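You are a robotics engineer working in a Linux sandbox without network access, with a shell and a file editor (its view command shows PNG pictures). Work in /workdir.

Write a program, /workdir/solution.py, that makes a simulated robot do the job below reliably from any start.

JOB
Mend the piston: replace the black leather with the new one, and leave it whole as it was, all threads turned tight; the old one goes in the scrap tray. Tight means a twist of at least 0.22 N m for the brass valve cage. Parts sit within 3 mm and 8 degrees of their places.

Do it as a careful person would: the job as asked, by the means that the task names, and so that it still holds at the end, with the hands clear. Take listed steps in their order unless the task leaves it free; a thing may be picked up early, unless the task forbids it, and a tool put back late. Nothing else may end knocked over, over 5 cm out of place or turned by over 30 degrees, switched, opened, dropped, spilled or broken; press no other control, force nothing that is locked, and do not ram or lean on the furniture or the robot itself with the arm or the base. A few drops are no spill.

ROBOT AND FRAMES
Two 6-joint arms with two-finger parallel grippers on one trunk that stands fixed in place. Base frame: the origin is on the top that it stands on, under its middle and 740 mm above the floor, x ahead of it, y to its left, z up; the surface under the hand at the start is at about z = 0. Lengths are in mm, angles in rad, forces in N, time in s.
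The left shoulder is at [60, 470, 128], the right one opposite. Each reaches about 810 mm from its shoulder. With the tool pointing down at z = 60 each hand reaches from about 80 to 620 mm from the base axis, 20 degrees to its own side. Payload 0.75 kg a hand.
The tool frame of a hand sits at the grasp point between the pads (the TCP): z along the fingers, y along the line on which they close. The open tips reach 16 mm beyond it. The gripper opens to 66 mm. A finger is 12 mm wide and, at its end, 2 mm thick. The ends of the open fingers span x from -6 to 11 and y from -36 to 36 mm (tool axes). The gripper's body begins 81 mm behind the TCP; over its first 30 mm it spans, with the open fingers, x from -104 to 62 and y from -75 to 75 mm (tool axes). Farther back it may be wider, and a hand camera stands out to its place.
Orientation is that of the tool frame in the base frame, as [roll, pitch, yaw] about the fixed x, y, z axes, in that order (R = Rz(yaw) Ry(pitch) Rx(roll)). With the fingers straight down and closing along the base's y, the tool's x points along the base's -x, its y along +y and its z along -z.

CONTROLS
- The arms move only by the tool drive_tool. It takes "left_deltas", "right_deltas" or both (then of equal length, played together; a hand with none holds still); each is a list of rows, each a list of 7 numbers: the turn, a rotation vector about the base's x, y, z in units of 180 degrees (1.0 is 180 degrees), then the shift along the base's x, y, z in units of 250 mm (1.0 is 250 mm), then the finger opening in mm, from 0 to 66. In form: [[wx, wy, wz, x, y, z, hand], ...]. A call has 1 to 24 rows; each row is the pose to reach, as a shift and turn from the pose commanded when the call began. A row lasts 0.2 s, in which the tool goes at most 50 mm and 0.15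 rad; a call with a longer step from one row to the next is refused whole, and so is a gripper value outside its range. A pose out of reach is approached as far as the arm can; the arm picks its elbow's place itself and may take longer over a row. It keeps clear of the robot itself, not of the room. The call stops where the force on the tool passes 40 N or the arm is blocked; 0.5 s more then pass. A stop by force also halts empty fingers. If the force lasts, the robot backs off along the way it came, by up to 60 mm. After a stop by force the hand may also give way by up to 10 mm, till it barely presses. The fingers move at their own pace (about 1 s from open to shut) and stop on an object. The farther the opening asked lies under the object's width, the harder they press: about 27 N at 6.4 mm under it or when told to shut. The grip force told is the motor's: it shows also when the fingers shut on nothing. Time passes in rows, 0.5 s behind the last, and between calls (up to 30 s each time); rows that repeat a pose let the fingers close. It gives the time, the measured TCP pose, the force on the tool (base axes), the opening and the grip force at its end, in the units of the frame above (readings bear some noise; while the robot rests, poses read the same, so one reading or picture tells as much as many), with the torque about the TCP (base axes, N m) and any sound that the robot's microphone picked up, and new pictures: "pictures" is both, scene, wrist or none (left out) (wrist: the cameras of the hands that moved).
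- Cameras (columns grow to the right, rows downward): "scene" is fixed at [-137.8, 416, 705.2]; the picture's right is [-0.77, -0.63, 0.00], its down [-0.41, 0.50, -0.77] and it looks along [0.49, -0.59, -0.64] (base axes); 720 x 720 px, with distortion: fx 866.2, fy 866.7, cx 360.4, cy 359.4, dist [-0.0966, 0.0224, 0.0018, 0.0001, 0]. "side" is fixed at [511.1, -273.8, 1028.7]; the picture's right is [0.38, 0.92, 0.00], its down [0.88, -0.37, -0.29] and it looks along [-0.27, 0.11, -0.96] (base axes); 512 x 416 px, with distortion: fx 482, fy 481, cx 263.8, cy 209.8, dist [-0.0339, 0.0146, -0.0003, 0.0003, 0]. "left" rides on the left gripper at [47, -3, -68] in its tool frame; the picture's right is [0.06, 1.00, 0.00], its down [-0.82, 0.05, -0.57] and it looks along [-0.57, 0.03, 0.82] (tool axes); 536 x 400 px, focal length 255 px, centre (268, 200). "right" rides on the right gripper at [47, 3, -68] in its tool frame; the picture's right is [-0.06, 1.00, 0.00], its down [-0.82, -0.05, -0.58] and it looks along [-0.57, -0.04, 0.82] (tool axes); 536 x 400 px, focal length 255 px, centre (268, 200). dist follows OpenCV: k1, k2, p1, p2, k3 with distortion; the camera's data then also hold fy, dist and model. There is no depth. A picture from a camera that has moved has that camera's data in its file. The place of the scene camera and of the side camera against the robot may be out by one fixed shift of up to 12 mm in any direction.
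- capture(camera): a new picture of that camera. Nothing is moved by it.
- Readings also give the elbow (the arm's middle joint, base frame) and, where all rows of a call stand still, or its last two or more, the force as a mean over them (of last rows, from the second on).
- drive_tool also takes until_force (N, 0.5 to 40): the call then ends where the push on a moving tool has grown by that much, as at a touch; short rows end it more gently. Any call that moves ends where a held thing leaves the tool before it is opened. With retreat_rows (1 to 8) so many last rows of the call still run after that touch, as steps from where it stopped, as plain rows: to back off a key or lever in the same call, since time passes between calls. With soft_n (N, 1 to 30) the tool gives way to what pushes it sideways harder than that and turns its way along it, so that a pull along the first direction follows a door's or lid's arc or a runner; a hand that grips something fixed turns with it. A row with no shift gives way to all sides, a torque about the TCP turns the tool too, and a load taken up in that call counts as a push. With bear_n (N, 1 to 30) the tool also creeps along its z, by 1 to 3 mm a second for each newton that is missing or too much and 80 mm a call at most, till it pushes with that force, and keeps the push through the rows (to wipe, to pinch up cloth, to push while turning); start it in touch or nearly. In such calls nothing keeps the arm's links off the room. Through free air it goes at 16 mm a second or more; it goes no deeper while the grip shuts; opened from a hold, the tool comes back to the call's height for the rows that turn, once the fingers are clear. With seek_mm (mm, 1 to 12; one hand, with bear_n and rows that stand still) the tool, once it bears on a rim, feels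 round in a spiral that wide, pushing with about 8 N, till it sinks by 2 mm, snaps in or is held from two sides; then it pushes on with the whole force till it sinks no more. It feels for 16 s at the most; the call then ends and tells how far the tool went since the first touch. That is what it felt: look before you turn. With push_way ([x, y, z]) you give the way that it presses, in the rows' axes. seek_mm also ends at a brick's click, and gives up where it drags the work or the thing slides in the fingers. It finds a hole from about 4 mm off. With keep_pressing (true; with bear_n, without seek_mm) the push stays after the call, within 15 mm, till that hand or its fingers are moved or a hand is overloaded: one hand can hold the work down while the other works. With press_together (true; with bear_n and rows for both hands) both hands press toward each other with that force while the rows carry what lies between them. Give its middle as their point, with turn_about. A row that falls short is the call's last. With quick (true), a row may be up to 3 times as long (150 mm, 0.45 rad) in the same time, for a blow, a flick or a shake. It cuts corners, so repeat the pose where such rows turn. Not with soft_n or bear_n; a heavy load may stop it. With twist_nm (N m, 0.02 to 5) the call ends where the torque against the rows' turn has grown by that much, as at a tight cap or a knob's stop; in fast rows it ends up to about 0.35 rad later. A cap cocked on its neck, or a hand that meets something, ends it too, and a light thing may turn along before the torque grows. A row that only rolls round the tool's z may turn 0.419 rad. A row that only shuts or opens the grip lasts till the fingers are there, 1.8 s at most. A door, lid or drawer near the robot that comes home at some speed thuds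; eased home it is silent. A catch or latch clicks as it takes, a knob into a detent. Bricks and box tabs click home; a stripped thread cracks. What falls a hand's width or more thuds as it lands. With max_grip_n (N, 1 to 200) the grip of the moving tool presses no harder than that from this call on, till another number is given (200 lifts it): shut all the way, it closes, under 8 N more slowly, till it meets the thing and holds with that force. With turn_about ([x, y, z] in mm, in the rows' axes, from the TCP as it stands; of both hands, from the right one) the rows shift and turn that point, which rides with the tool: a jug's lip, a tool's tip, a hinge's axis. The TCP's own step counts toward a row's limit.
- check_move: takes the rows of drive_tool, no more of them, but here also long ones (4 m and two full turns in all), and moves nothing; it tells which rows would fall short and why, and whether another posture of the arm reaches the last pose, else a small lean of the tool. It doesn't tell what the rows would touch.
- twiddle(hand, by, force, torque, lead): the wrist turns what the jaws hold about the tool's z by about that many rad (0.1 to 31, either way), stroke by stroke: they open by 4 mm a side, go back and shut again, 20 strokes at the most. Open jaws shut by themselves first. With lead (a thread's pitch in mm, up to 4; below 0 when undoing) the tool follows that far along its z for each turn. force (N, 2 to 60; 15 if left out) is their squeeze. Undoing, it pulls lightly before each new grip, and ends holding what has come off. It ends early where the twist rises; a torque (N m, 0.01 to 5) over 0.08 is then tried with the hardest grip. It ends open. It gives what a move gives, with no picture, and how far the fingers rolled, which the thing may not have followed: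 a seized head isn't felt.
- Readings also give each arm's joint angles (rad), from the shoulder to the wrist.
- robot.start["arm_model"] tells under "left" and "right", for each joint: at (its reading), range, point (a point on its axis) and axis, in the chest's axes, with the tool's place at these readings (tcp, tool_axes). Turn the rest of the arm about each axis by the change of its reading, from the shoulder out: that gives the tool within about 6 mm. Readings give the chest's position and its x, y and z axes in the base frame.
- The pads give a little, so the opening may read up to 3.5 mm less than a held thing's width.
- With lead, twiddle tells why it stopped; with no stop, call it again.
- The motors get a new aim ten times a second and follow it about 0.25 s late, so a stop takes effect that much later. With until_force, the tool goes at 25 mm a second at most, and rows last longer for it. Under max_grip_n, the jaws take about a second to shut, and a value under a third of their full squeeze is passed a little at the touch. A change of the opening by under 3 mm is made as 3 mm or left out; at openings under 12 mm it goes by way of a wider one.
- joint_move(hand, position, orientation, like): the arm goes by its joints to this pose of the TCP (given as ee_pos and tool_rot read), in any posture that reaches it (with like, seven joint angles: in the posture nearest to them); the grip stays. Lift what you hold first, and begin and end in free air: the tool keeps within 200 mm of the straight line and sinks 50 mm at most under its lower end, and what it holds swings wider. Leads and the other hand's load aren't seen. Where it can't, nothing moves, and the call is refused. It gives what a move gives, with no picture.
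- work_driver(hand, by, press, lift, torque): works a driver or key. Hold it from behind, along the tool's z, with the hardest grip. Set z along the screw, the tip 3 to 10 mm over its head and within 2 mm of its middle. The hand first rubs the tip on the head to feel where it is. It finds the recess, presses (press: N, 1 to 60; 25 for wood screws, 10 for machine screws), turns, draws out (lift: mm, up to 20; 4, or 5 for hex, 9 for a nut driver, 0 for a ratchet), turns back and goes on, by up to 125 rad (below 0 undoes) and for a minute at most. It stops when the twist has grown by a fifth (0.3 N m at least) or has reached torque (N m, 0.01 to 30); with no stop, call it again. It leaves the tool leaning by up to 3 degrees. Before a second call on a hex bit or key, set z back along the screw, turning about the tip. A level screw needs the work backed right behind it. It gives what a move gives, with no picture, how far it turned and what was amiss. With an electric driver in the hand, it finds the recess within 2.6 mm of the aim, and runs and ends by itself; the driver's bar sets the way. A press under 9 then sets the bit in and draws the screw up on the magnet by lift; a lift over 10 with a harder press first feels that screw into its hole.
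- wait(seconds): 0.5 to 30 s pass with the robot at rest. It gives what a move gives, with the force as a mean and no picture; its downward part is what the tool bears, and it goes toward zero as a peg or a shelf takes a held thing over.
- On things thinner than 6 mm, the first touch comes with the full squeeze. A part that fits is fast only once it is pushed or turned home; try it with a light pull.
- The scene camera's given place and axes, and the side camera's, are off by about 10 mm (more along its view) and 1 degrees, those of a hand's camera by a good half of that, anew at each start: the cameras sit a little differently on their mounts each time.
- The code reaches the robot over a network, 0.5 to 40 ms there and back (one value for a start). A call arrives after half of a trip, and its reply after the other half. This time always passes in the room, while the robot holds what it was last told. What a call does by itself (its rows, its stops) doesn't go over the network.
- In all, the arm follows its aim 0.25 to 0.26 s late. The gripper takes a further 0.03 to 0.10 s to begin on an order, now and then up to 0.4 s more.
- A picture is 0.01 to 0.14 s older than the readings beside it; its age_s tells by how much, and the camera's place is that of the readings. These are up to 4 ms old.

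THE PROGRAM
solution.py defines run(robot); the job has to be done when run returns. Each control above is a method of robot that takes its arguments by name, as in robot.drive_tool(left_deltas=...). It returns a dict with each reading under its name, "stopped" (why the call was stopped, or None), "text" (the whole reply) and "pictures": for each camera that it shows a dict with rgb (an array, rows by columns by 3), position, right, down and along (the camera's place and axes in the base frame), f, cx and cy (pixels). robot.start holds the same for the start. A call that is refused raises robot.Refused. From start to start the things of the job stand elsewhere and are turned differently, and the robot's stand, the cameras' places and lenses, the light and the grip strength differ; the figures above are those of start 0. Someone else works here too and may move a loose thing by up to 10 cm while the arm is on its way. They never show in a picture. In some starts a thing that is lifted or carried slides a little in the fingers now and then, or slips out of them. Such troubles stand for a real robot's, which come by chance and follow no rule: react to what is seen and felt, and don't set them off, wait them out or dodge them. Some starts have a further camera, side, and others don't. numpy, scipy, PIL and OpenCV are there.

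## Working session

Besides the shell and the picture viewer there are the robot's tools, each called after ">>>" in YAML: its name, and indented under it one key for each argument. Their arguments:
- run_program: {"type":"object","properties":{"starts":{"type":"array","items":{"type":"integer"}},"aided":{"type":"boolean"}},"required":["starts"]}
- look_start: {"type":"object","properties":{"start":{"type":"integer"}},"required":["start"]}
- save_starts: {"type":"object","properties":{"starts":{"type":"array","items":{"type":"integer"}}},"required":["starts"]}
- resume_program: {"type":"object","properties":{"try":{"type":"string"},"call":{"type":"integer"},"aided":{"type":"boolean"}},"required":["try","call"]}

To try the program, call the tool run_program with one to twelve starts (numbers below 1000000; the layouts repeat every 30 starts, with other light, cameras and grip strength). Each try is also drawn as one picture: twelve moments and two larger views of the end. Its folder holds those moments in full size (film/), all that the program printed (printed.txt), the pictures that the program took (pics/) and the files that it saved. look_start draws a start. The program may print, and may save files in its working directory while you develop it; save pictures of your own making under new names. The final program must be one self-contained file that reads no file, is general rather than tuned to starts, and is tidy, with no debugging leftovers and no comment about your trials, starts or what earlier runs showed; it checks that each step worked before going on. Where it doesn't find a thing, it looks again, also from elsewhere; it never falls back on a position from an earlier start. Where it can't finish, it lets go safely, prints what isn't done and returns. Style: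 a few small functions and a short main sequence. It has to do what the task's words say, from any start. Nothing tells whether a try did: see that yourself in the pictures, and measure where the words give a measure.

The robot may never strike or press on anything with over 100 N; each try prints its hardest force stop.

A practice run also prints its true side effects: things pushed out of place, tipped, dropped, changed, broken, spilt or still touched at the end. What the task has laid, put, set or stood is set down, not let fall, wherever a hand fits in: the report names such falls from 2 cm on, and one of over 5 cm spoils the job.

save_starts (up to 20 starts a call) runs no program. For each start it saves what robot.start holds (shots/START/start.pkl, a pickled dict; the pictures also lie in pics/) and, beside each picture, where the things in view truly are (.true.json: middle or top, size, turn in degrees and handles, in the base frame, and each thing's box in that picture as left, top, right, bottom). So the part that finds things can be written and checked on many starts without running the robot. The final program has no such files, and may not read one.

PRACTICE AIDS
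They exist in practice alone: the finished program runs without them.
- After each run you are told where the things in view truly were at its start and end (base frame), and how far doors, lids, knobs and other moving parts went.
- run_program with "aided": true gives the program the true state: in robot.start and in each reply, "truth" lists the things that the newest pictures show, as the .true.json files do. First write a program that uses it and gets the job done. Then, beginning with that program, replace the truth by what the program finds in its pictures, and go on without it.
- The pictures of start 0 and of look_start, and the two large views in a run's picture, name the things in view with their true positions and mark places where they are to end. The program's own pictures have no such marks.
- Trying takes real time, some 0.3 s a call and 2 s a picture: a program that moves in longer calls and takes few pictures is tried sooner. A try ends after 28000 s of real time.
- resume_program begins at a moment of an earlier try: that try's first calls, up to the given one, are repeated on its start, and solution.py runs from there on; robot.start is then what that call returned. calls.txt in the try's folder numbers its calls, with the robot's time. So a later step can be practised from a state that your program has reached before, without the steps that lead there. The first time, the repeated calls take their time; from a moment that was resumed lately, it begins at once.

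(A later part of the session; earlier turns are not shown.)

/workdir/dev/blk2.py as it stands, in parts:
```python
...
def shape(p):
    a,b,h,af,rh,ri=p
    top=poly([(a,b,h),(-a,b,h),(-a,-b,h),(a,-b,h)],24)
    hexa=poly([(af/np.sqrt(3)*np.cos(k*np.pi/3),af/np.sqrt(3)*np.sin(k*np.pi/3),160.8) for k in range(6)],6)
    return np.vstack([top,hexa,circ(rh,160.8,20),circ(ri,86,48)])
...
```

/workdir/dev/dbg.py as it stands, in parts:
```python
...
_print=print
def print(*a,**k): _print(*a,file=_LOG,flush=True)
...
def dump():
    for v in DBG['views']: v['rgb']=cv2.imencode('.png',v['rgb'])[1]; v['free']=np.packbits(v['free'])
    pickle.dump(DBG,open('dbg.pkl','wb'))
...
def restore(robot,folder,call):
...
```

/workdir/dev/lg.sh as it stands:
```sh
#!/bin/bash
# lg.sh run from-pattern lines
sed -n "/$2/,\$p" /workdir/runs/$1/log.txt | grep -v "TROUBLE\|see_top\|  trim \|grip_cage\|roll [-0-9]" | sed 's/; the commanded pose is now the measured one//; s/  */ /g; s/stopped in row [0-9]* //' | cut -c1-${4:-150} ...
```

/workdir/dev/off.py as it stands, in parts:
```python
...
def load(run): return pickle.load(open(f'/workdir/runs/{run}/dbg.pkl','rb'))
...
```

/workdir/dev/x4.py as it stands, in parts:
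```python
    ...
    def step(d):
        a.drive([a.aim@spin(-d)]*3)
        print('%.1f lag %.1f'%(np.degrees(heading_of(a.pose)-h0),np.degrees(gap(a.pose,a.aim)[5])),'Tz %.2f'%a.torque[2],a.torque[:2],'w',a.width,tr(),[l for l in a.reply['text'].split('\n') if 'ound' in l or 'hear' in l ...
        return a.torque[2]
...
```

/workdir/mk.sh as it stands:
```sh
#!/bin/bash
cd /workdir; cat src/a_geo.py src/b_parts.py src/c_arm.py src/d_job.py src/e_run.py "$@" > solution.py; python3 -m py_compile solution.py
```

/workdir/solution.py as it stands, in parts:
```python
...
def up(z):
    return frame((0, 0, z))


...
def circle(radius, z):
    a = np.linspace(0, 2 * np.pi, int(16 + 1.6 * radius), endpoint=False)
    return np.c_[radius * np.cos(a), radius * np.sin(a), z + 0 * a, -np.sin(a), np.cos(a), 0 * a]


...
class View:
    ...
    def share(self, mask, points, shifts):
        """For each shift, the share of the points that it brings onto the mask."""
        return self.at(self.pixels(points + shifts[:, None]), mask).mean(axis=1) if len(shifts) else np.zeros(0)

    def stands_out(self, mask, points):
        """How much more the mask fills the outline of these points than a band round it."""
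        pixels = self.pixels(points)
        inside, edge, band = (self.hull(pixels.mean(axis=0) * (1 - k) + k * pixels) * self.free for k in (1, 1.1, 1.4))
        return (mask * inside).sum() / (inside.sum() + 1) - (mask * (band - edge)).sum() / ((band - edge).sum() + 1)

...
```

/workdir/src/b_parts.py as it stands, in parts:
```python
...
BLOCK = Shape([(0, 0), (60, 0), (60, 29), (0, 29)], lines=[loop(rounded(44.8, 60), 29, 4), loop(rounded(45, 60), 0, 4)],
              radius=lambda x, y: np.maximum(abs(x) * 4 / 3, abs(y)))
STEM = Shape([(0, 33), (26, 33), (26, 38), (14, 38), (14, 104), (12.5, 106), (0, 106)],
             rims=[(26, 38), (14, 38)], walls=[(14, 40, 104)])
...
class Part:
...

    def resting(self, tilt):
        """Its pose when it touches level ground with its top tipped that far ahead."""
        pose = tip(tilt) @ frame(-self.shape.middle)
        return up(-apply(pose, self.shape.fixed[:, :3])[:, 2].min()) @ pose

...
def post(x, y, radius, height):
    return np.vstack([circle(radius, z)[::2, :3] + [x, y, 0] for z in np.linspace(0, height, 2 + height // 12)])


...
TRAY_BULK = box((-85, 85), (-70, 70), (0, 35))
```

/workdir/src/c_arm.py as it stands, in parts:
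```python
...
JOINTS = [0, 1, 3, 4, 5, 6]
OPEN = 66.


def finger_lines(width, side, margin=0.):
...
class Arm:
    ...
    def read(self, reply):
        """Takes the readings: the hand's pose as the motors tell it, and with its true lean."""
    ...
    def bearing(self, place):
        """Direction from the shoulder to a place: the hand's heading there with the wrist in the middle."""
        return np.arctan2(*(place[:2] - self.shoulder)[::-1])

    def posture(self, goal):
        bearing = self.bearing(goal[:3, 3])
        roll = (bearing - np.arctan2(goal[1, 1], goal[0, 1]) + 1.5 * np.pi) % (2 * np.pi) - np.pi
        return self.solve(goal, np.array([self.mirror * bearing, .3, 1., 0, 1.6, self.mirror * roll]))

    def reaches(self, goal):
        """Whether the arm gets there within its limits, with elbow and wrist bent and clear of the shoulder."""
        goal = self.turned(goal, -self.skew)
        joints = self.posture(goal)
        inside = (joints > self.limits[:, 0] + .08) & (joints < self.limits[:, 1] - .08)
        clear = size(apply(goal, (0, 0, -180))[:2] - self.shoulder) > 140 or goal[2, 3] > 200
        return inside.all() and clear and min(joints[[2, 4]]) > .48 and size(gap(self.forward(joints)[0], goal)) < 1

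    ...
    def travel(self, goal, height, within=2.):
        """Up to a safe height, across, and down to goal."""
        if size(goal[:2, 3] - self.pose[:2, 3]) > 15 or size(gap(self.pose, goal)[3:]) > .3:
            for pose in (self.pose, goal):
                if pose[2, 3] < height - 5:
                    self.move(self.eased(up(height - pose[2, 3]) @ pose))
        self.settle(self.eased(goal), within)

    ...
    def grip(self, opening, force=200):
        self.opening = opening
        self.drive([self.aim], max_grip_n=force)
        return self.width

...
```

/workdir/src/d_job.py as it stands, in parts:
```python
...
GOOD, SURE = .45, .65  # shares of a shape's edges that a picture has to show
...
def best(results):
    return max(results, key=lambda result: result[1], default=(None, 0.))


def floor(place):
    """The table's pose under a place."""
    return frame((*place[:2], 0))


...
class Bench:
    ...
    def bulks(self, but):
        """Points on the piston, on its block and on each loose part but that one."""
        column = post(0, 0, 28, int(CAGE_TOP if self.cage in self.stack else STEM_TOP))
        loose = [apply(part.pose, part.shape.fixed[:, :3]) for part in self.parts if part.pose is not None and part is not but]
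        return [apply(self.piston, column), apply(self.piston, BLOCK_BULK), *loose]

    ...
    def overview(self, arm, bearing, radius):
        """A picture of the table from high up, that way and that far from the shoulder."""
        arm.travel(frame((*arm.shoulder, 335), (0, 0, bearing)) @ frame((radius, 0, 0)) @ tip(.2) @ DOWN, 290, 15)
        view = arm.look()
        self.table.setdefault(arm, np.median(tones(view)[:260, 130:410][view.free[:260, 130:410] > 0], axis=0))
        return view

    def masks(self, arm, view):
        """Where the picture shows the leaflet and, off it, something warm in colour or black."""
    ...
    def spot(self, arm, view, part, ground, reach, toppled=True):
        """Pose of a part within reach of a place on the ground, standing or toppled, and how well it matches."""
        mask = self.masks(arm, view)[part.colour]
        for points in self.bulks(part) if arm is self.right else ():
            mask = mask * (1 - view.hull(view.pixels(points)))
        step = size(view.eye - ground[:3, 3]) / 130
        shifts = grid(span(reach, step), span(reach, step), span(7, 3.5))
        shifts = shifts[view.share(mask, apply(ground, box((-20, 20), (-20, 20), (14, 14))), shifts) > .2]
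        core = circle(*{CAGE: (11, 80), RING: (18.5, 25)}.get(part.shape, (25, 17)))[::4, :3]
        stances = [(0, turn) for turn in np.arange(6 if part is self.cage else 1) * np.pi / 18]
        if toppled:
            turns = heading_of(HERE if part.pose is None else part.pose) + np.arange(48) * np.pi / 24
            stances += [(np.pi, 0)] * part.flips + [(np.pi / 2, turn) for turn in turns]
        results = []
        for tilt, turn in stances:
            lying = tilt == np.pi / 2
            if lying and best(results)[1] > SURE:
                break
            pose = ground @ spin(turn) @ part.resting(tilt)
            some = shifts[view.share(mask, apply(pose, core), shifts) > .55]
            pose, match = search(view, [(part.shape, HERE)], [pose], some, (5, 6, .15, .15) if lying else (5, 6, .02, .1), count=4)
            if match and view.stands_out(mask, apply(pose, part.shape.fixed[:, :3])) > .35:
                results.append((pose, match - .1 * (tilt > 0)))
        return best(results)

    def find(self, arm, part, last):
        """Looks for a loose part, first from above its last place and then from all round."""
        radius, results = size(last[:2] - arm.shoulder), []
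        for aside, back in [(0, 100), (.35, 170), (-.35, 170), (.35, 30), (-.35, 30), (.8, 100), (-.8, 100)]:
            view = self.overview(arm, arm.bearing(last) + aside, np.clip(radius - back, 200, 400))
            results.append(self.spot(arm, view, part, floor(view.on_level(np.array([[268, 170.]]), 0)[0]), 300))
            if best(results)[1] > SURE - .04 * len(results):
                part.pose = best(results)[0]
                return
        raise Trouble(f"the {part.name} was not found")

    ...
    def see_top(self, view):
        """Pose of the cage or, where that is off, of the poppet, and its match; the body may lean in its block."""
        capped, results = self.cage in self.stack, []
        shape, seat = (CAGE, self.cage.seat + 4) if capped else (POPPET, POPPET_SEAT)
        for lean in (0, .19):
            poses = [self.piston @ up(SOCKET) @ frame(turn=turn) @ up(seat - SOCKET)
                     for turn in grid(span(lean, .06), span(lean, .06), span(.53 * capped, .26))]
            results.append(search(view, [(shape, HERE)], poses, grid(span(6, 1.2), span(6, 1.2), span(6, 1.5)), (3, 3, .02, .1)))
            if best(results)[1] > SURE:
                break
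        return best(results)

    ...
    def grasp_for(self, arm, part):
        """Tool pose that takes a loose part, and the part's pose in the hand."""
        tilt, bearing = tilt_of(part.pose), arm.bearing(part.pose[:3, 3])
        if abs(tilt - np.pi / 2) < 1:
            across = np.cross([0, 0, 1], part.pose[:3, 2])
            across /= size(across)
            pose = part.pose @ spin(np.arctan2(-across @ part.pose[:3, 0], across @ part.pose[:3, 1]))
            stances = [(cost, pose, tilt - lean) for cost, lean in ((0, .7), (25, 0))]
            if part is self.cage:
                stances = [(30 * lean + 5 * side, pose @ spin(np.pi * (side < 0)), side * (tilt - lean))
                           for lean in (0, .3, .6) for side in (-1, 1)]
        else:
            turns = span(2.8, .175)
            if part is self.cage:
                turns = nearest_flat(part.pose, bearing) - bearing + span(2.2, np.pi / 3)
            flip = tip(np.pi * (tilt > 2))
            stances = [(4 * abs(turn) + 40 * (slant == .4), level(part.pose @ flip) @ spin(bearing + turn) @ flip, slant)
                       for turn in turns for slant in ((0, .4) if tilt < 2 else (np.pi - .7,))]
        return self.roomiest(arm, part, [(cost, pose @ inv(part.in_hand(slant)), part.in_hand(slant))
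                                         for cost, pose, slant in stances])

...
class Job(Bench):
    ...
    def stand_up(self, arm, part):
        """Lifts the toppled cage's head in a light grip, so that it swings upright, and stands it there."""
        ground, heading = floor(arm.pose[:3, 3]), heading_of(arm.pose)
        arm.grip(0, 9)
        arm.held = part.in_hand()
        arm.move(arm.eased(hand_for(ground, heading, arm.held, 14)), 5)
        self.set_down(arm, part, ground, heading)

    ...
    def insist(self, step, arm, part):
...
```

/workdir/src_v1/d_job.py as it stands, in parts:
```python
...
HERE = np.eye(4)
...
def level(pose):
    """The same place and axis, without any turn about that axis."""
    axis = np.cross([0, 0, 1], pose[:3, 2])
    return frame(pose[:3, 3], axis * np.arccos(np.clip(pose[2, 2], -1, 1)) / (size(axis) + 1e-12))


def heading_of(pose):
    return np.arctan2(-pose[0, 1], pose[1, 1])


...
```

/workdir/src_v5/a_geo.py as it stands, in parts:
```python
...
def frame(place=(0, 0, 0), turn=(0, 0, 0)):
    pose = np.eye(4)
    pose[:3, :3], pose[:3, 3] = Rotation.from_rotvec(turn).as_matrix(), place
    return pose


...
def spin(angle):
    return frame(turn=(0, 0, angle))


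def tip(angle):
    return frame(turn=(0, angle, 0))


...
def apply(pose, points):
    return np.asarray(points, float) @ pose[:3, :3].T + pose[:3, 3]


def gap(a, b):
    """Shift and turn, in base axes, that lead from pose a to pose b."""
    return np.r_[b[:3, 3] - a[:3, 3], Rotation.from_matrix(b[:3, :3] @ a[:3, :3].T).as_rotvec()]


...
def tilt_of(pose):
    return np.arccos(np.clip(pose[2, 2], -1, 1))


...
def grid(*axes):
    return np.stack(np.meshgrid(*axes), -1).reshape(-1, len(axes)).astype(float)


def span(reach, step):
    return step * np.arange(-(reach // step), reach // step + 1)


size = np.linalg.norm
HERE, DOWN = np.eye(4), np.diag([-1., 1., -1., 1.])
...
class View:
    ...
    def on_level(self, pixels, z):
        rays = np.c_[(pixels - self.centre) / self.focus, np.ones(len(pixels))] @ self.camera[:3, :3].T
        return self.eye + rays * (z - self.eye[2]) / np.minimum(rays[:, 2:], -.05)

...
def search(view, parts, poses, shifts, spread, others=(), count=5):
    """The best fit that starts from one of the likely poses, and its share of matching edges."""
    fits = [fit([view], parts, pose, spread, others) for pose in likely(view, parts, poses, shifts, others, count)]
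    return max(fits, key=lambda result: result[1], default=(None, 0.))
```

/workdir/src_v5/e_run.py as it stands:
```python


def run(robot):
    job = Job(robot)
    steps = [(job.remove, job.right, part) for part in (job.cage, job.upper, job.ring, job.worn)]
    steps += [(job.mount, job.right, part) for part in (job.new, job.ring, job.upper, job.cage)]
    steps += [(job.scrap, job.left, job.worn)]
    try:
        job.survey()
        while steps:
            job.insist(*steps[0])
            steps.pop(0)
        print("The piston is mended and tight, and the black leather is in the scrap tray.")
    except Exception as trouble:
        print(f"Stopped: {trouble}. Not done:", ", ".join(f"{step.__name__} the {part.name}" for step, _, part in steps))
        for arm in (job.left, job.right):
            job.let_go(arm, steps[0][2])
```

```bash
cd /workdir && sed -n 1,30p /tmp/l8 | cut -c1-150; cat dev/sh.py; ls runs/037_start8
```

```text
DROPPED valve cage 117 [ 276.5 -309.4 250.3] tilt[-0.7 14.5] inv yaw 30
Setback: dropped.
recover valve cage call 117 t=272
 SOUND ['heard: thud'] grip<release<recover<run
 SOUND ['heard: thud'] move<back_off<recover<run
 [22/v19] spot<find<recover m=0.44 [ 355.9 -174.3 31.7] tilt[ 9.8 -56.4] UP-0.05 yaw 99 stances [0.48, 0, 0.64] 4.1s
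 [23/v20] spot<find<recover m=0.53 [ 349.3 -193.4 20.9] tilt[-2.8 56. ] UP0.20 yaw 94 stances [0.49, 0, 0.57] 4.4s
 [24/v21] spot<find<recover m=0.44 [ 141.9 -189.9 20. ] tilt[-56.6 8.1] UP-0.05 yaw -8 stances [0, 0, 0.44] 0.6s
 [25/v22] spot<find<recover m=0.51 [ 354.3 -189.7 9. ] tilt[ 4.9 56.9] UP0.08 yaw 86 stances [0.44, 0, 0.55] 4.0s
 [26/v23] spot<find<recover m=0.49 [ 143.3 -195.1 19.2] tilt[-56.9 2.9] UP-0.10 yaw -2 stances [0.23, 0, 0.49] 2.2s
 [27/v24] spot<find<recover m=0.38 [-120.1 -395.4 24.9] tilt[ -4. -57.1] UP-0.05 yaw 86 stances [0.21, 0, 0.5] 7.2s
remove valve cage call 133 t=313
remove upper leather call 133 t=313
 -> width 55.1
 -> roomiest [ 276.6 -303.8 21. ] tilt[-0. -0.] inv yaw 38 crowding 0
 SOUND ['heard: thud'] park<remove<run<drops
DROPPED upper leather 150 [ 290.7 -224.5 180.5] tilt[ 5.7 -0.2] inv yaw 41
Setback: dropped.
recover upper leather call 150 t=344
 [29/v26] spot<find<recover m=0.80 [ 301.5 -281.8 -2. ] tilt[0.3 0.1] yaw 0 stances [0.8, 0.68, 0] 0.3s
remove upper leather call 156 t=355
remove spacer ring call 156 t=355
 -> width 44.6
 -> roomiest [ 80.2 -228. 34. ] tilt[-0. -0.] inv yaw 85 crowding 0
 [32/v29] spot<park<remove m=0.79 [ 79.6 -229.3 -0.1] tilt[0. 0.1] yaw -0 stances [0.79, 0, 0] 0.1s
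remove black leather call 194 t=401
 -> width 55.1
 -> roomiest [155.5 -63.1 21. ] tilt[-0. -0.] inv yaw 77 crowding 7
DROPPED black leather 214 [212.4 -89.4 180.2] tilt[2.2 1.4] inv yaw 60
Setback: dropped.
import sys,cv2,numpy as np
# usage: sh.py cols run:n,n,n ...
cols=int(sys.argv[1]); ims=[]
for a in sys.argv[2:]:
    r,ns=a.split(':')
    for n in ns.split(','):
        im=cv2.imread(f'/workdir/runs/{r}/dbg/{int(n):03d}.jpg'); cv2.putText(im,r,(5,30),0,1,(0,255,255),2); ims.append(cv2.resize(im,None,fx=.5*(3/cols)**.7,fy=.5*(3/cols)**.7,interpolation=cv2.INTER_AREA))
ims+=[ims[0]*0]*(-len(ims)%cols); cv2.imwrite('/workdir/pics/s.jpg',np.vstack([np.hstack(ims[i:i+cols]) for i in range(0,len(ims),cols)]))
calls.txt
dbg
dbg.pkl
film
film.png
log.txt
pics
printed.txt
solution.py
```

View /workdir/start0/pics/000_scene.png

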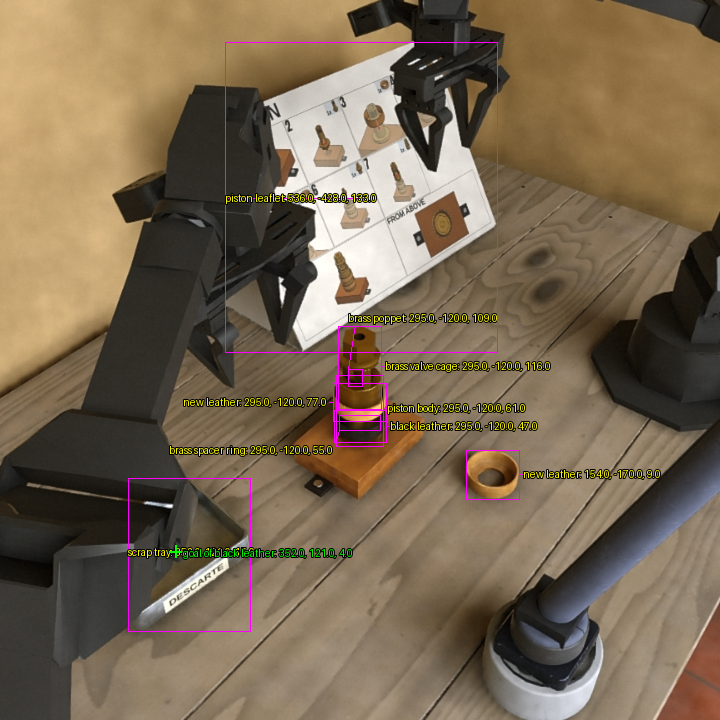

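```bash
cd /workdir && grep -v "see_top\|  trim \|grip_cage\|roll [-0-9]" runs/037_start3/log.txt | sed -n '/mount upper leather/,$p' | sed 's/; the commanded pose is now the measured one//; s/  */ /g; s/stopped in row [0-9]* //' | cut -c1-140 | grep -v "TROUBLE\|contact set_down\|-> set down\|see_held<park" | head -24; echo; echo == 18;  grep -v "see_top\|  trim \|grip_cage\|roll [-0-9]" runs/037_start18/log.txt | sed -n '/mount valve cage/,$p' | sed 's/; the commanded pose is now the measured one//; s/  */ /g; s/stopped in row [0-9]* //' | cut -c1-290 | grep -v "TROUBLE\|contact set_down\|-> set down\|see_held<park" | head -18
```

```text
mount upper leather call 812 t=1337
 -> roomiest [ 140.8 -353.1 13. ] tilt[23.1 5.2] inv yaw -164 crowding 44
 [107/v103] spot<pick_up<fetch m=0.75 [ 140.5 -357.3 -2.5] tilt[-1.4 1.5] yaw -0 stances [0.75, 0.5, 0] 0.2s
 -> roomiest [ 140.4 -356.7 17. ] tilt[18.9 10.8] inv yaw -155 crowding 43
 SHORT call 823 ["right hand out of reach, approached as far as the arm can: row 3 (row 3: the arm would meet the robot's body; short by 6.0
Setback: a move fell short.
recover upper leather call 823 t=1359
 [108/v104] spot<find<recover m=0.69 [ 139.7 -357.2 -3.3] tilt[ 0.7 -1.1] yaw -0 stances [0.69, 0.76, 0] 0.3s
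mount upper leather call 829 t=1375
 -> roomiest [ 140.3 -357.5 16.3] tilt[22.2 4.8] inv yaw -165 crowding 46
 [109/v105] spot<pick_up<fetch m=0.75 [ 140.9 -357.3 -2.7] tilt[-1.3 1.5] yaw -0 stances [0.75, 0.52, 0] 0.2s
 -> roomiest [ 140.7 -356.6 16.8] tilt[19.1 10.7] inv yaw -155 crowding 43
 SHORT call 839 ["right hand out of reach, approached as far as the arm can: row 3 (row 3: the arm would meet the robot's body; short by 5.0
Setback: a move fell short.
recover upper leather call 839 t=1394
 [110/v106] spot<find<recover m=0.72 [ 139.1 -357.2 -3.2] tilt[ 1.3 -0.4] yaw -0 stances [0.72, 0.75, 0] 0.3s
mount upper leather call 845 t=1409
 -> roomiest [ 139.9 -357.3 16.4] tilt[22.7 5.5] inv yaw -165 crowding 46
 [111/v107] spot<pick_up<fetch m=0.76 [ 140.6 -357.5 -2.9] tilt[-1.4 1.5] yaw -0 stances [0.76, 0.49, 0] 0.2s
 -> roomiest [ 140.5 -356.8 16.6] tilt[19. 10.7] inv yaw -155 crowding 43
 SHORT call 854 ["right hand out of reach, approached as far as the arm can: row 4 (row 4: the arm would meet the robot's body; short by 4.0
Setback: a move fell short.
recover upper leather call 854 t=1427
 [112/v108] spot<find<recover m=0.73 [ 138.6 -358. -2.7] tilt[ 1.3 -0.2] yaw -0 stances [0.73, 0.78, 0] 0.3s

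== 18
mount valve cage call 405 t=620
 -> roomiest [ 274.4 -289. 89.8] tilt[-0.1 -0. ] inv yaw 41 crowding 0
 [45/v39] spot<pick_up<fetch m=0.76 [ 273. -290.1 -0.6] tilt[0.5 0.3] yaw 40 stances [0.76, 0, 0] 0.7s
 -> roomiest [ 273.8 -289.7 89.4] tilt[0.5 0.3] inv yaw 40 crowding 0
 STOPPED call 421 (right hand): the held thing left the tool move<travel<thread_on<mount [ 277.5 -286.3 211.5] tilt[0.5 0.4] inv yaw 40 [2.3, 1.4, 2.2] 0.0
Setback: (right hand): the held thing left the tool.
recover valve cage call 421 t=642
 [46/v40] spot<find<recover m=0.71 [ 184. -537.7 21.1] tilt[-20.6 -53.4] UP-0.03 yaw 69 stances [0.46, 0, 0.71] 4.3s
 [47/v41] spot<find<recover m=0.75 [ 183.2 -532.5 35.7] tilt[-23.4 -51.1] UP-0.19 yaw 69 stances [0.3, 0, 0.75] 1.8s
mount valve cage call 429 t=657
 -> roomiest [ 215. -463. 27.9] tilt[-0. 0.] inv yaw -115 crowding 46
 [48/v42] spot<pick_up<fetch m=0.69 [ 182. -528.9 23.7] tilt[-23.5 -52.2] UP-0.03 yaw 66 stances [0.26, 0, 0.69] 11.6s
 -> roomiest [ 214. -457.8 29.1] tilt[-0. 0.] inv yaw -114 crowding 45
 SHORT call 434 ["right hand out of reach, approached as far as the arm can: row 2 (row 2: the arm would meet the robot's body; short by 13.0 mm and 0.017 rad)"] move<settle<pick_up<fetch [ 212.6 -464.2 72.4] tilt[ 0.2 -0.2] inv yaw -115 [-0. -0.56 2.62 0.04 1.09 1.99]
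Setback: a move fell short.
recover valve cage call 434 t=681
 [49/v43] spot<find<recover m=0.70 [ 182.4 -529.7 28.4] tilt[-21.6 -52.9] UP-0.06 yaw 69 stances [0.48, 0, 0.7] 5.0s
 [50/v44] spot<find<recover m=0.70 [ 182.5 -531.7 27.4] tilt[-21.6 -52.9] UP-0.08 yaw 69 stances [0.53, 0, 0.7] 5.5s
```

```bash
cd /workdir && cat dev/x2.py; grep -rn "check_move" dev/*.py | head -5
```

```text
def run(robot):
    import traceback
    try:
        job=restore(robot,'035_start3',156); a=job.right; part=job.cage
        def shot(tag):
            r=robot.capture(camera='right'); print(tag,_ps(a.pose),a.width,a.reply['right_finger_force'],a.force,[(t['centre'],t['tilt']) for t in r.get('truth') or [] if 'cage' in t['name']])
        job.find(a,part,part.place()); job.pick_up(a,part); shot('picked')
        lying=a.pose@a.held; head,back=apply(lying,(0,0,part.waist)),-lying[:3,2]*[1,1,0]
        hand=floor(head)@spin(heading_of(a.pose))@DOWN@frame((-3,0,-8))
        a.move(up(92)@hand,5); shot('lifted')
        for f in (16,12,9,7,5,4,3):
            a.grip(0,f); a.drive([a.aim]*4); shot('force %d'%f)
    except Exception: print(traceback.format_exc())
    finally: dump(); _print(open('log.txt').read()[-3800:])
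```

```bash
cd /workdir && cat > dev/x3.py <<'EOF'

def run(robot):
    import re
    job=Job(robot); a=job.right
    def check(poses):
        rows=[[*(s[3:]/np.pi).tolist(),*(s[:3]/250).tolist(),66.] for s in (gap(a.aim,p) for p in poses)]
        return robot.check_move(right_deltas=rows)
    out=[]; first=True
    for b in (.2,1.2):
      for roll in (0,1.5,-1.5,2.6,-2.6):
        a.travel(frame((*a.shoulder,335),(0,0,b))@frame((300,0,0))@spin(roll)@DOWN,290,15)
        for z in (20,70):
          res=[]
          for lean in (-.8,-.6,-.4,-.2,0,.2,.4):
            rs=np.arange(300,79,-10)
            poses=[frame((*a.shoulder,z),(0,0,b))@frame((r,0,0))@tip(-lean)@spin(roll)@DOWN for r in rs]
            r=check(poses); t=r['text']
            if first: _print({k:v for k,v in r.items() if k!='pictures'}); first=False
            out.append((b,roll,z,lean,t,[a.reaches(p) for p in poses],[a.posture(p) for p in poses]))
    pickle.dump(out,open('probe.pkl','wb'))
EOF
./mk.sh dev/dbg.py dev/x3.py
```

```text
(no output)
```

>>> run_program:
  starts: [0]

```text
start 0: the program ran to its end; ended at 100 s after 161 calls; force stops 0; side effects: none; picture: runs/038_start0/film.png
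truly, at the start (base frame, mm): piston body middle [295.0, -120.0, 61.0], turned -90.0 degrees; new leather middle [154.0, -170.0, 9.0], turned 58.0 degrees; brass spacer ring middle [295.0, -120.0, 55.0], turned -90.0 degrees; new leather middle [295.0, -120.0, 77.0], turned -90.0 degrees; brass poppet middle [295.0, -120.0, 109.0], turned -90.0 degrees; brass valve cage middle [295.0, -120.0, 116.0], turned -90.0 degrees; black leather middle [295.0, -120.0, 47.0], turned -90.0 degrees; scrap tray top [352.0, 121.0, 4.0], turned -7.0 degrees; scrap tray middle [352.0, 121.0, 15.0], turned -97.0 degrees; piston leaflet middle [536.0, -428.0, 133.0], turned -95.0 degrees
truly, at the end (base frame, mm): piston body middle [295.0, -120.0, 61.0], turned -90.0 degrees; new leather middle [154.0, -170.0, 9.0], turned 58.0 degrees; brass spacer ring middle [295.0, -120.0, 55.0], turned -90.0 degrees; new leather middle [295.0, -120.0, 77.0], turned -90.0 degrees; brass poppet middle [295.0, -120.0, 109.0], turned -90.0 degrees; brass valve cage middle [295.0, -120.0, 116.0], turned -90.0 degrees; black leather middle [295.0, -120.0, 47.0], turned -90.0 degrees; scrap tray top [352.0, 121.0, 4.0], turned -7.0 degrees; scrap tray middle [352.0, 121.0, 15.0], turned -97.0 degrees
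{'stopped': None, 'text': "right hand would fall short: row 20, 21, 22, 23 (row 20: the arm would meet the robot's body; short by 12.0 mm and 0.0 rad; no clear posture reaches the last pose from here)", 'right hand would fall short': "row 20, 21, 22, 23 (row 20: the arm would meet the robot's body; short by 12.0 mm and 0.0 rad; no clear posture reaches the last pose from here)"}
```

```bash
cd /workdir && cat > /tmp/p.py <<'EOF'
import pickle,re,numpy as np
out=pickle.load(open('runs/038_start0/probe.pkl','rb'))
rs=np.arange(300,79,-10)
cur=None
for b,roll,z,lean,t,ok,js in out:
    if (b,roll,z)!=cur: cur=(b,roll,z); print('\nb',b,'roll',roll,'z',z,end=': ')
    m=re.search(r'fall short: row ([\d, ]+)',t)
    bad=[int(x)-1 for x in m.group(1).replace(',',' ').split()] if m else []
    good=[i for i in range(len(rs)) if i not in bad]
    why='B' if 'body' in t else 'o' if m else '-'
    print('%4.1f:%s%s/%s'%(lean,rs[max(good)] if good else None,why,rs[max(np.where(ok)[0])] if any(ok) else None),end='  ')
EOF
python3 /tmp/p.py
```

```text
b 0.2 roll 0 z 20: -0.8:120B/80  -0.6:120B/80  -0.4:120B/80  -0.2:130B/110   0.0:140B/150   0.2:180B/180   0.4:210B/None  
b 0.2 roll 0 z 70: -0.8:130B/80  -0.6:130B/80  -0.4:130B/80  -0.2:130B/110   0.0:130B/150   0.2:130B/180   0.4:130B/220  
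b 0.2 roll 1.5 z 20: -0.8:150B/80  -0.6:150B/80  -0.4:150B/80  -0.2:160B/110   0.0:180B/150   0.2:200B/180   0.4:220B/None  
b 0.2 roll 1.5 z 70: -0.8:110B/80  -0.6:150B/80  -0.4:150B/80  -0.2:160B/110   0.0:160B/150   0.2:170B/180   0.4:180B/220  
b 0.2 roll -1.5 z 20: -0.8:150B/80  -0.6:150B/80  -0.4:160B/80  -0.2:170B/110   0.0:180B/150   0.2:210B/180   0.4:220B/None  
b 0.2 roll -1.5 z 70: -0.8:140B/80  -0.6:160B/80  -0.4:160B/80  -0.2:160B/110   0.0:160B/150   0.2:170B/180   0.4:180B/220  
b 0.2 roll 2.6 z 20: -0.8:130B/80  -0.6:130B/80  -0.4:140B/80  -0.2:150B/110   0.0:160B/150   0.2:180B/180   0.4:250B/None  
b 0.2 roll 2.6 z 70: -0.8:130B/80  -0.6:130B/80  -0.4:130B/80  -0.2:140B/110   0.0:140B/150   0.2:150B/180   0.4:160B/220  
b 0.2 roll -2.6 z 20: -0.8:140B/80  -0.6:140B/80  -0.4:140B/80  -0.2:160B/110   0.0:170B/150   0.2:180B/180   0.4:240B/None  
b 0.2 roll -2.6 z 70: -0.8:140B/80  -0.6:140B/80  -0.4:140B/80  -0.2:140B/110   0.0:150B/150   0.2:150B/180   0.4:180B/220  
b 1.2 roll 0 z 20: -0.8:120B/80  -0.6:120B/80  -0.4:120B/80  -0.2:130B/110   0.0:140B/150   0.2:180B/180   0.4:200B/None  
b 1.2 roll 0 z 70: -0.8:130B/80  -0.6:130B/80  -0.4:130B/80  -0.2:120B/110   0.0:130B/150   0.2:130B/180   0.4:130B/220  
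b 1.2 roll 1.5 z 20: -0.8:150B/80  -0.6:150B/80  -0.4:150B/80  -0.2:160B/110   0.0:170B/150   0.2:200B/180   0.4:220B/None  
b 1.2 roll 1.5 z 70: -0.8:130B/80  -0.6:150B/80  -0.4:150B/80  -0.2:150B/110   0.0:160B/150   0.2:160B/180   0.4:180B/220  
b 1.2 roll -1.5 z 20: -0.8:150B/80  -0.6:150B/80  -0.4:150B/80  -0.2:160B/110   0.0:170B/150   0.2:200B/180   0.4:220B/None  
b 1.2 roll -1.5 z 70: -0.8:140B/80  -0.6:150B/80  -0.4:150B/80  -0.2:150B/110   0.0:160B/150   0.2:160B/180   0.4:170B/220  
b 1.2 roll 2.6 z 20: -0.8:140B/80  -0.6:140B/80  -0.4:140B/80  -0.2:150B/110   0.0:160B/150   0.2:180B/180   0.4:240B/None  
b 1.2 roll 2.6 z 70: -0.8:140B/80  -0.6:140B/80  -0.4:140B/80  -0.2:140B/110   0.0:140B/150   0.2:150B/180   0.4:160B/220  
b 1.2 roll -2.6 z 20: -0.8:130B/80  -0.6:130B/80  -0.4:130B/80  -0.2:150B/110   0.0:160B/150   0.2:180B/180   0.4:250B/None  
b 1.2 roll -2.6 z 70: -0.8:130B/80  -0.6:130B/80  -0.4:130B/80  -0.2:130B/110   0.0:140B/150   0.2:150B/180   0.4:180B/220  
```

```bash
cd /workdir && cat > /tmp/p.py <<'EOF'
import pickle,re,numpy as np
exec(open('src/a_geo.py').read())
out=pickle.load(open('runs/038_start0/probe.pkl','rb'))
rs=np.arange(300,79,-10)
PTS=[(0,-45,0),(0,45,0),(0,-72,-70),(0,72,-70),(-85,0,-90),(35,0,-180),(15,0,0),(-15,0,0)]
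cur=None
for b,roll,z,lean,t,ok,js in out:
    if b!=.2: continue
    if (b,roll,z)!=cur: cur=(b,roll,z); print('\nroll',roll,'z',z,end=': ')
    m=re.search(r'fall short: row ([\d, ]+)',t)
    bad=[int(x)-1 for x in m.group(1).replace(',',' ').split()] if m else []
    good=[i for i in range(len(rs)) if i not in bad]
    mine=[r for r in np.arange(300,79,-2) if size(apply(frame((r,0,z))@tip(-lean)@spin(roll)@DOWN,PTS)[:,:2],axis=1).min()>112]
    print('%4.1f:%s/%s'%(lean,rs[max(good)],min(mine)),end='  ')
EOF
python3 /tmp/p.py
```

```text
roll 0 z 20: -0.8:120/124  -0.6:120/126  -0.4:120/126  -0.2:130/128   0.0:140/148   0.2:180/184   0.4:210/216  
roll 0 z 70: -0.8:130/124  -0.6:130/126  -0.4:130/126  -0.2:130/128   0.0:130/148   0.2:130/184   0.4:130/216  
roll 1.5 z 20: -0.8:150/144  -0.6:150/150  -0.4:150/154  -0.2:160/170   0.0:180/184   0.2:200/198   0.4:220/206  
roll 1.5 z 70: -0.8:110/144  -0.6:150/150  -0.4:150/154  -0.2:160/170   0.0:160/184   0.2:170/198   0.4:180/206  
roll -1.5 z 20: -0.8:150/144  -0.6:150/150  -0.4:160/154  -0.2:170/170   0.0:180/184   0.2:210/198   0.4:220/206  
roll -1.5 z 70: -0.8:140/144  -0.6:160/150  -0.4:160/154  -0.2:160/170   0.0:160/184   0.2:170/198   0.4:180/206  
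roll 2.6 z 20: -0.8:130/122  -0.6:130/126  -0.4:140/136  -0.2:150/158   0.0:160/176   0.2:180/194   0.4:250/206  
roll 2.6 z 70: -0.8:130/122  -0.6:130/126  -0.4:130/136  -0.2:140/158   0.0:140/176   0.2:150/194   0.4:160/206  
roll -2.6 z 20: -0.8:140/122  -0.6:140/126  -0.4:140/136  -0.2:160/158   0.0:170/176   0.2:180/194   0.4:240/206  
roll -2.6 z 70: -0.8:140/122  -0.6:140/126  -0.4:140/136  -0.2:140/158   0.0:150/176   0.2:150/194   0.4:180/206  
```

```bash
cd /workdir && cp -r src src_v6 && python3 - <<'EOF'
import re
p='src/c_arm.py'; s=open(p).read()
s=s.replace('''OPEN = 66.
''','''OPEN = 66.
CORNERS = [(0, -45, 0), (0, 45, 0), (15, 0, 0), (-15, 0, 0), (0, -72, -70), (0, 72, -70), (-85, 0, -90), (35, 0, -180)]
''')
s=s.replace('''        clear = size(apply(goal, (0, 0, -180))[:2] - self.shoulder) > 140 or goal[2, 3] > 200
''','''        clear = size(apply(goal, CORNERS)[:, :2] - self.shoulder, axis=1).min() > 113 or goal[2, 3] > 200
''')
open(p,'w').write(s)
p='src/d_job.py'; s=open(p).read()
s=s.replace('''            view = self.overview(arm, arm.bearing(last) + aside, np.clip(radius - back, 200, 400))
            results.append(self.spot(arm, view, part, floor(view.on_level(np.array([[268, 170.]]), 0)[0]), 300))
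            if best(results)[1] > SURE - .04 * len(results):
''','''            bearing = arm.mirror * np.clip(arm.mirror * (arm.bearing(last) + aside), -.3, 1.9)
            view = self.overview(arm, bearing, np.clip(radius - back, 200, 400))
            results.append(self.spot(arm, view, part, floor(view.on_level(np.array([[268, 170.]]), 0)[0]), 300))
            if best(results)[1] > SURE - .04 * min(len(results), 4):
''')
s=s.replace('''        shifts = grid(span(reach, step), span(reach, step), span(7, 3.5))
''','''        shifts = grid(span(reach, step), span(reach, step), span(7, 3.5))
        shifts = shifts[(abs(apply(ground, shifts)[:, :2] - (250, 0)) < (350, 630)).all(axis=1)]
''')
s=s.replace('''                results.append((pose, match - .1 * (tilt > 0)))''','''                results.append((pose, match - .1 * (tilt > 0) - max(0, abs(tilt_of(pose) - tilt) - .2)))''')
s=s.replace('''                stances = [(30 * lean + 5 * side, pose @ spin(np.pi * (side < 0)), side * (tilt - lean))
                           for lean in (0, .3, .6) for side in (-1, 1)]''','''                stances = [(30 * lean + 5 * side + 80 * abs(roll), pose @ spin(np.pi * (side < 0) + roll), side * (tilt - lean))
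                           for lean in (0, .3, .6) for side in (-1, 1) for roll in span(.45, .2)]''')
s=s.replace('''            stances = [(4 * abs(turn) + 40 * (slant == .4), level(part.pose @ flip) @ spin(bearing + turn) @ flip, slant)
                       for turn in turns for slant in ((0, .4) if tilt < 2 else (np.pi - .7,))]''','''            stances = [(4 * abs(turn) + cost, level(part.pose @ flip) @ spin(bearing + turn) @ flip, slant) for turn in turns
                       for cost, slant in ([(0, 0), (40, .4), (55, -.4)] if tilt < 2 else [(0, np.pi - .7)])]''')
s=s.replace('''        ground, heading = floor(arm.pose[:3, 3]), heading_of(arm.pose)
        arm.grip(0, 9)''','''        away, heading = arm.pose[:2, 3] - arm.shoulder, heading_of(arm.pose)
        ground = floor(arm.shoulder + away * max(1, 205 / size(away)))
        arm.grip(0, 9)''')
open(p,'w').write(s)
EOF
grep -n "recover valve\|mount valve" runs/037_start18/log.txt runs/037_start5/log.txt | head -12; grep -n "mount upper" runs/037_start3/log.txt | head -2
cat > dev/x2.py <<'EOF'

RES={18:('037_start18',429,7),5:('037_start5',None,7),3:('037_start3',812,6)}
def run(robot):
    import traceback
    try:
        folder,call,first=RES[int(os.getcwd().split('start')[-1])]
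        job=restore(robot,folder,call)
        for part in (job.new, job.ring, job.upper, job.cage)[first-4:]: job.insist(job.mount,job.right,part)
    except Exception: print(traceback.format_exc())
    finally: dump(); _print(open('log.txt').read()[-100:])
EOF
./mk.sh dev/dbg.py dev/x2.py
```

```text
runs/037_start18/log.txt:96:mount valve cage call 405 t=620
runs/037_start18/log.txt:103:recover valve cage call 421 t=642
runs/037_start18/log.txt:106:mount valve cage call 429 t=657
runs/037_start18/log.txt:113:recover valve cage call 434 t=681
runs/037_start18/log.txt:116:mount valve cage call 442 t=702
runs/037_start18/log.txt:121:recover valve cage call 445 t=716
runs/037_start18/log.txt:123:mount valve cage call 451 t=729
runs/037_start18/log.txt:128:recover valve cage call 454 t=744
runs/037_start18/log.txt:130:mount valve cage call 460 t=757
runs/037_start18/log.txt:135:recover valve cage call 464 t=772
runs/037_start18/log.txt:138:mount valve cage call 472 t=794
runs/037_start18/log.txt:143:recover valve cage call 475 t=808
301:mount upper leather call 812 t=1337
310:mount upper leather call 829 t=1375
```

>>> resume_program:
  try: "037_start18"
  call: 429
  aided: true

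```text
start 18: the program ran to its end; ended at 1053 s after 265 calls; force stops 0; side effects: none; picture: runs/039_start18/film.png
truly, at the start (base frame, mm): piston body middle [345.0, -120.0, 61.0], turned -90.0 degrees; new leather middle [182.0, -177.0, 9.0], turned 89.0 degrees; brass spacer ring middle [345.0, -120.0, 55.0], turned -90.0 degrees; new leather middle [345.0, -120.0, 77.0], turned -90.0 degrees; brass poppet middle [345.0, -120.0, 109.0], turned -90.0 degrees; brass valve cage middle [345.0, -120.0, 116.0], turned -90.0 degrees; black leather middle [345.0, -120.0, 47.0], turned -90.0 degrees; scrap tray top [528.0, 84.0, 4.0], turned 1.0 degrees; piston leaflet middle [587.0, -363.0, 133.0], turned -92.0 degrees; scrap tray middle [528.0, 84.0, 15.0], turned -89.0 degrees
truly, at the end (base frame, mm): piston body middle [345.0, -120.0, 61.0], turned -92.0 degrees; new leather middle [345.0, -120.0, 47.0], turned 75.0 degrees; brass spacer ring middle [344.0, -120.0, 55.0], turned -89.0 degrees; new leather middle [345.0, -120.0, 77.0], turned -107.0 degrees; brass poppet middle [345.0, -120.0, 109.0], turned -94.0 degrees; brass valve cage middle [345.0, -120.0, 116.0], turned -146.0 degrees; black leather middle [257.0, 45.0, 9.0], turned -37.0 degrees; scrap tray top [528.0, 84.0, 4.0], turned 1.0 degrees; scrap tray middle [528.0, 84.0, 15.0], turned -89.0 degrees; piston leaflet middle [587.0, -363.0, 133.0], turned -92.0 degrees
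0. ]
  [18/v16] see_on_stem<mount<run m=0.79 [ 345.2 -123.3   71.4] tilt[0.1 0.1] yaw 5 h=71.2 0.3s
```

```bash
cd /workdir && dev/lg.sh 039_start18 "mount valve" 30 170
```

```text
mount valve cage call 429 t=657
 -> roomiest [ 216. -460.7 28.5] tilt[ 7. 15.4] inv yaw -115 crowding 41
 [1/v0] spot<pick_up<fetch m=0.74 [ 177.9 -531.9 24.2] tilt[-23.9 -52. ] UP-0.05 yaw 66 stances [0.25, 0, 0.74] 7.4s
 -> roomiest [ 213.2 -462.4 27.8] tilt[20.2 -9.5] inv yaw -116 crowding 23
 contact pick_up<fetch z=30.4 goal z=27.8
stand_up valve cage call 441 t=686
 contact set_down<stand_up z=91.8 goal z=80.0
 -> set down [ 268. -462.3 1.8] tilt[-0.6 -0.2] yaw -114 over ground 1.8
 -> roomiest [ 267. -462.6 91.8] tilt[-0.6 -0.2] inv yaw 6 crowding 0
 [2/v1] spot<pick_up<fetch m=0.66 [ 198.2 -469.3 19. ] tilt[-30. -48.7] UP-0.05 yaw 58 stances [0.29, 0, 0.66] 2.7s
 -> roomiest [ 241.7 -398.7 23.4] tilt[16.9 27.6] UP-0.83 yaw -122 crowding 0
 [3/v2] spot<pick_up<fetch m=0.79 [ 193.1 -472.4 26.7] tilt[-31.6 -47.7] UP-0.05 yaw 56 stances [0.31, 0, 0.79] 1.4s
 -> roomiest [ 238.8 -403.3 30.7] tilt[17.8 27. ] UP-0.83 yaw -123 crowding 0
stand_up valve cage call 470 t=738
 contact set_down<stand_up z=91.4 goal z=80.0
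 -> set down [ 254. -398.2 1.4] tilt[ 0.1 -0.6] yaw -124 over ground 1.4
 -> roomiest [ 254.1 -399.1 91.4] tilt[ 0.1 -0.6] inv yaw -64 crowding 0
 [4/v3] spot<pick_up<fetch m=0.80 [ 239.9 -417.1 -0.6] tilt[ 0.4 -0.4] yaw -4 stances [0.8, 0, 0] 0.5s
 -> roomiest [ 240.6 -417.8 89.4] tilt[ 0.4 -0.4] inv yaw -64 crowding 3
 [5/v4] spot<pick_up<fetch m=0.76 [ 239.8 -416. -0.5] tilt[ 0.7 -0.5] yaw -4 stances [0.76, 0, 0] 0.4s
 -> roomiest [ 240.8 -416.7 89.5] tilt[ 0.7 -0.5] inv yaw -64 crowding 2
 [6/v5] see_held<thread_on<mount m=0.81 [ 345.4 -122.1 138.4] tilt[-0.1 -0.2] yaw 16 held [-1.4 0.2 89. ] tilt[-0.1 0.2] inv yaw -0 oval 0.000 0.1s
screw_on call 524 t=806
 twists 80 [0.09, 0.12, 0.13, 0.12, 0.21, 0.26, 0.31, 0.47, 0.43, 0.38, 0.54, 0.35]
 [18/v16] see_on_stem<mount<run m=0.79 [ 345.2 -123.3 71.4] tilt[0.1 0.1] yaw 5 h=71.2 0.3s
```

```bash
cd /workdir && awk 'length>120 {print FILENAME":"FNR": "length": "$0}' src/*.py; python3 -m pyflakes solution.py 2>/dev/null | head
```

```text
src/b_parts.py:8: 124:     return [(sx * (x - radius) + radius * np.cos(a + k * np.pi / 2), sy * (y - radius) + radius * np.sin(a + k * np.pi / 2))
src/c_arm.py:15: 122:     return back + 70 * np.array([-.354, side * .096, -1]), back, front, outer, outer + 28 * np.array([.2, side * .44, -1])
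src/c_arm.py:46: 126:         self.width, self.force, self.torque = (reply[self.side + key] for key in ("_grip_width", "_contact_force", "_torque"))
src/d_job.py:54: 123:         parts = [(BLOCK, HERE), (STEM, HERE)] + [(part.shape, up(part.seat)) for part in self.stack if part not in without]
src/d_job.py:70: 127:         loose = [apply(part.pose, part.shape.fixed[:, :3]) for part in self.parts if part.pose is not None and part is not but]
src/d_job.py:76: 125:         return cKDTree(np.vstack([post(0, 0, 55, 300), *robot, self.leaflet, apply(self.tray, TRAY_BULK), *self.bulks(but)]))
src/d_job.py:119: 126:         shifts = shifts[view.share(self.masks(self.right, view)["warm"], apply(middle, circle(38, 29)[::4, :3]), shifts) > .6]
src/d_job.py:150: 131:             pose, match = search(view, [(part.shape, HERE)], [pose], some, (5, 6, .15, .15) if lying else (5, 6, .02, .1), count=4)
src/d_job.py:219: 129:             results.append(search(view, [(shape, HERE)], poses, grid(span(6, 1.2), span(6, 1.2), span(6, 1.5)), (3, 3, .02, .1)))
src/d_job.py:265: 128:                 stances = [(30 * lean + 5 * side + 80 * abs(roll), pose @ spin(np.pi * (side < 0) + roll), side * (tilt - lean))
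src/d_job.py:272: 125:             stances = [(4 * abs(turn) + cost, level(part.pose @ flip) @ spin(bearing + turn) @ flip, slant) for turn in turns
src/d_job.py:314: 124:         shifts = grid(span(reach, 1 + reach // 20), span(reach, 1 + reach // 20), span(reach * .6 + 1.5, 1.5 + reach // 10))
src/e_run.py:15: 121:         print(f"Stopped: {trouble}. Not done:", ", ".join(f"{step.__name__} the {part.name}" for step, _, part in steps))
```

```bash
cd /workdir && python3 - <<'EOF'
def sub(p,pairs):
    s=open(p).read()
    for a,b in pairs:
        assert s.count(a)==1,(p,a)
        s=s.replace(a,b)
    open(p,'w').write(s)
sub('src/b_parts.py',[('''    return [(sx * (x - radius) + radius * np.cos(a + k * np.pi / 2), sy * (y - radius) + radius * np.sin(a + k * np.pi / 2))
            for k, (sx, sy) in enumerate([(1, 1), (-1, 1), (-1, -1), (1, -1)]) for a in turns]''',
'''    return [(sx * (x - radius) + radius * np.cos(a), sy * (y - radius) + radius * np.sin(a))
            for k, (sx, sy) in enumerate([(1, 1), (-1, 1), (-1, -1), (1, -1)]) for a in np.add(turns, k * np.pi / 2)]''')])
sub('src/c_arm.py',[('''    return back + 70 * np.array([-.354, side * .096, -1]), back, front, outer, outer + 28 * np.array([.2, side * .44, -1])''',
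'''    root, top = back + 70 * np.array([-.354, side * .096, -1]), outer + 28 * np.array([.2, side * .44, -1])
    return root, back, front, outer, top'''),
('''        self.width, self.force, self.torque = (reply[self.side + key] for key in ("_grip_width", "_contact_force", "_torque"))
        self.reply = reply''','''        self.force, self.torque = reply[self.side + "_contact_force"], reply[self.side + "_torque"]
        self.width, self.reply = reply[self.side + "_grip_width"], reply''')])
sub('src/d_job.py',[('''        parts = [(BLOCK, HERE), (STEM, HERE)] + [(part.shape, up(part.seat)) for part in self.stack if part not in without]
''','''        parts = [(BLOCK, HERE), (STEM, HERE)]
        parts += [(part.shape, up(part.seat)) for part in self.stack if part not in without]
'''),
('''        loose = [apply(part.pose, part.shape.fixed[:, :3]) for part in self.parts if part.pose is not None and part is not but]
''','''        loose = [part.points(part.pose) for part in self.parts if part.pose is not None and part is not but]
'''),
('''        return cKDTree(np.vstack([post(0, 0, 55, 300), *robot, self.leaflet, apply(self.tray, TRAY_BULK), *self.bulks(but)]))''',
'''        things = [self.leaflet, apply(self.tray, TRAY_BULK), *self.bulks(but)]
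        return cKDTree(np.vstack([post(0, 0, 55, 300), *robot, *things]))'''),
('''        shifts = shifts[view.share(self.masks(self.right, view)["warm"], apply(middle, circle(38, 29)[::4, :3]), shifts) > .6]
''','''        warm = self.masks(self.right, view)["warm"]
        shifts = shifts[view.share(warm, apply(middle, circle(38, 29)[::4, :3]), shifts) > .6]
'''),
('''            pose, match = search(view, [(part.shape, HERE)], [pose], some, (5, 6, .15, .15) if lying else (5, 6, .02, .1), count=4)
            if match and view.stands_out(mask, apply(pose, part.shape.fixed[:, :3])) > .35:''',
'''            spread = (5, 6, .15, .15) if lying else (5, 6, .02, .1)
            pose, match = search(view, [(part.shape, HERE)], [pose], some, spread, count=4)
            if match and view.stands_out(mask, part.points(pose)) > .35:'''),
('''        for lean in (0, .19):
''','''        shifts = grid(span(6, 1.2), span(6, 1.2), span(6, 1.5))
        for lean in (0, .19):
'''),
('''poses, grid(span(6, 1.2), span(6, 1.2), span(6, 1.5)), (3, 3, .02, .1)))''','''poses, shifts, (3, 3, .02, .1)))'''),
('''                stances = [(30 * lean + 5 * side + 80 * abs(roll), pose @ spin(np.pi * (side < 0) + roll), side * (tilt - lean))
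                           for lean in (0, .3, .6) for side in (-1, 1) for roll in span(.45, .2)]''',
'''                stances = [(30 * lean + 5 * side + 80 * abs(roll), pose @ spin(turn + roll), side * (tilt - lean))
                           for lean in (0, .3, .6) for side, turn in ((-1, np.pi), (1, 0)) for roll in span(.45, .2)]'''),
('''            stances = [(4 * abs(turn) + cost, level(part.pose @ flip) @ spin(bearing + turn) @ flip, slant) for turn in turns
                       for cost, slant in ([(0, 0), (40, .4), (55, -.4)] if tilt < 2 else [(0, np.pi - .7)])]''',
'''            slants = [(0, 0), (40, .4), (55, -.4)] if tilt < 2 else [(0, np.pi - .7)]
            stances = [(4 * abs(turn) + cost, level(part.pose @ flip) @ spin(bearing + turn) @ flip, slant)
                       for turn in turns for cost, slant in slants]'''),
('''        shifts = grid(span(reach, 1 + reach // 20), span(reach, 1 + reach // 20), span(reach * .6 + 1.5, 1.5 + reach // 10))
''','''        aside = span(reach, 1 + reach // 20)
        shifts = grid(aside, aside, span(reach * .6 + 1.5, 1.5 + reach // 10))
''')])
sub('src/b_parts.py',[('''    def resting(self, tilt):''','''    def points(self, pose):
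        return apply(pose, self.shape.fixed[:, :3])

    def resting(self, tilt):'''),
('''        return up(-apply(pose, self.shape.fixed[:, :3])[:, 2].min()) @ pose''','''        return up(-self.points(pose)[:, 2].min()) @ pose''')])
sub('src/e_run.py',[('''        print(f"Stopped: {trouble}. Not done:", ", ".join(f"{step.__name__} the {part.name}" for step, _, part in steps))
''','''        left_over = ", ".join(f"{step.__name__} the {part.name}" for step, _, part in steps)
        print(f"Stopped: {trouble}. Not done: {left_over}.")
''')])
EOF
awk 'length>120 {print FILENAME":"FNR": "length}' src/*.py; ./mk.sh; wc solution.py; python3 -c "import solution"; cp -r src src_v7
```

```text
 1264  7638 63100 solution.py
```

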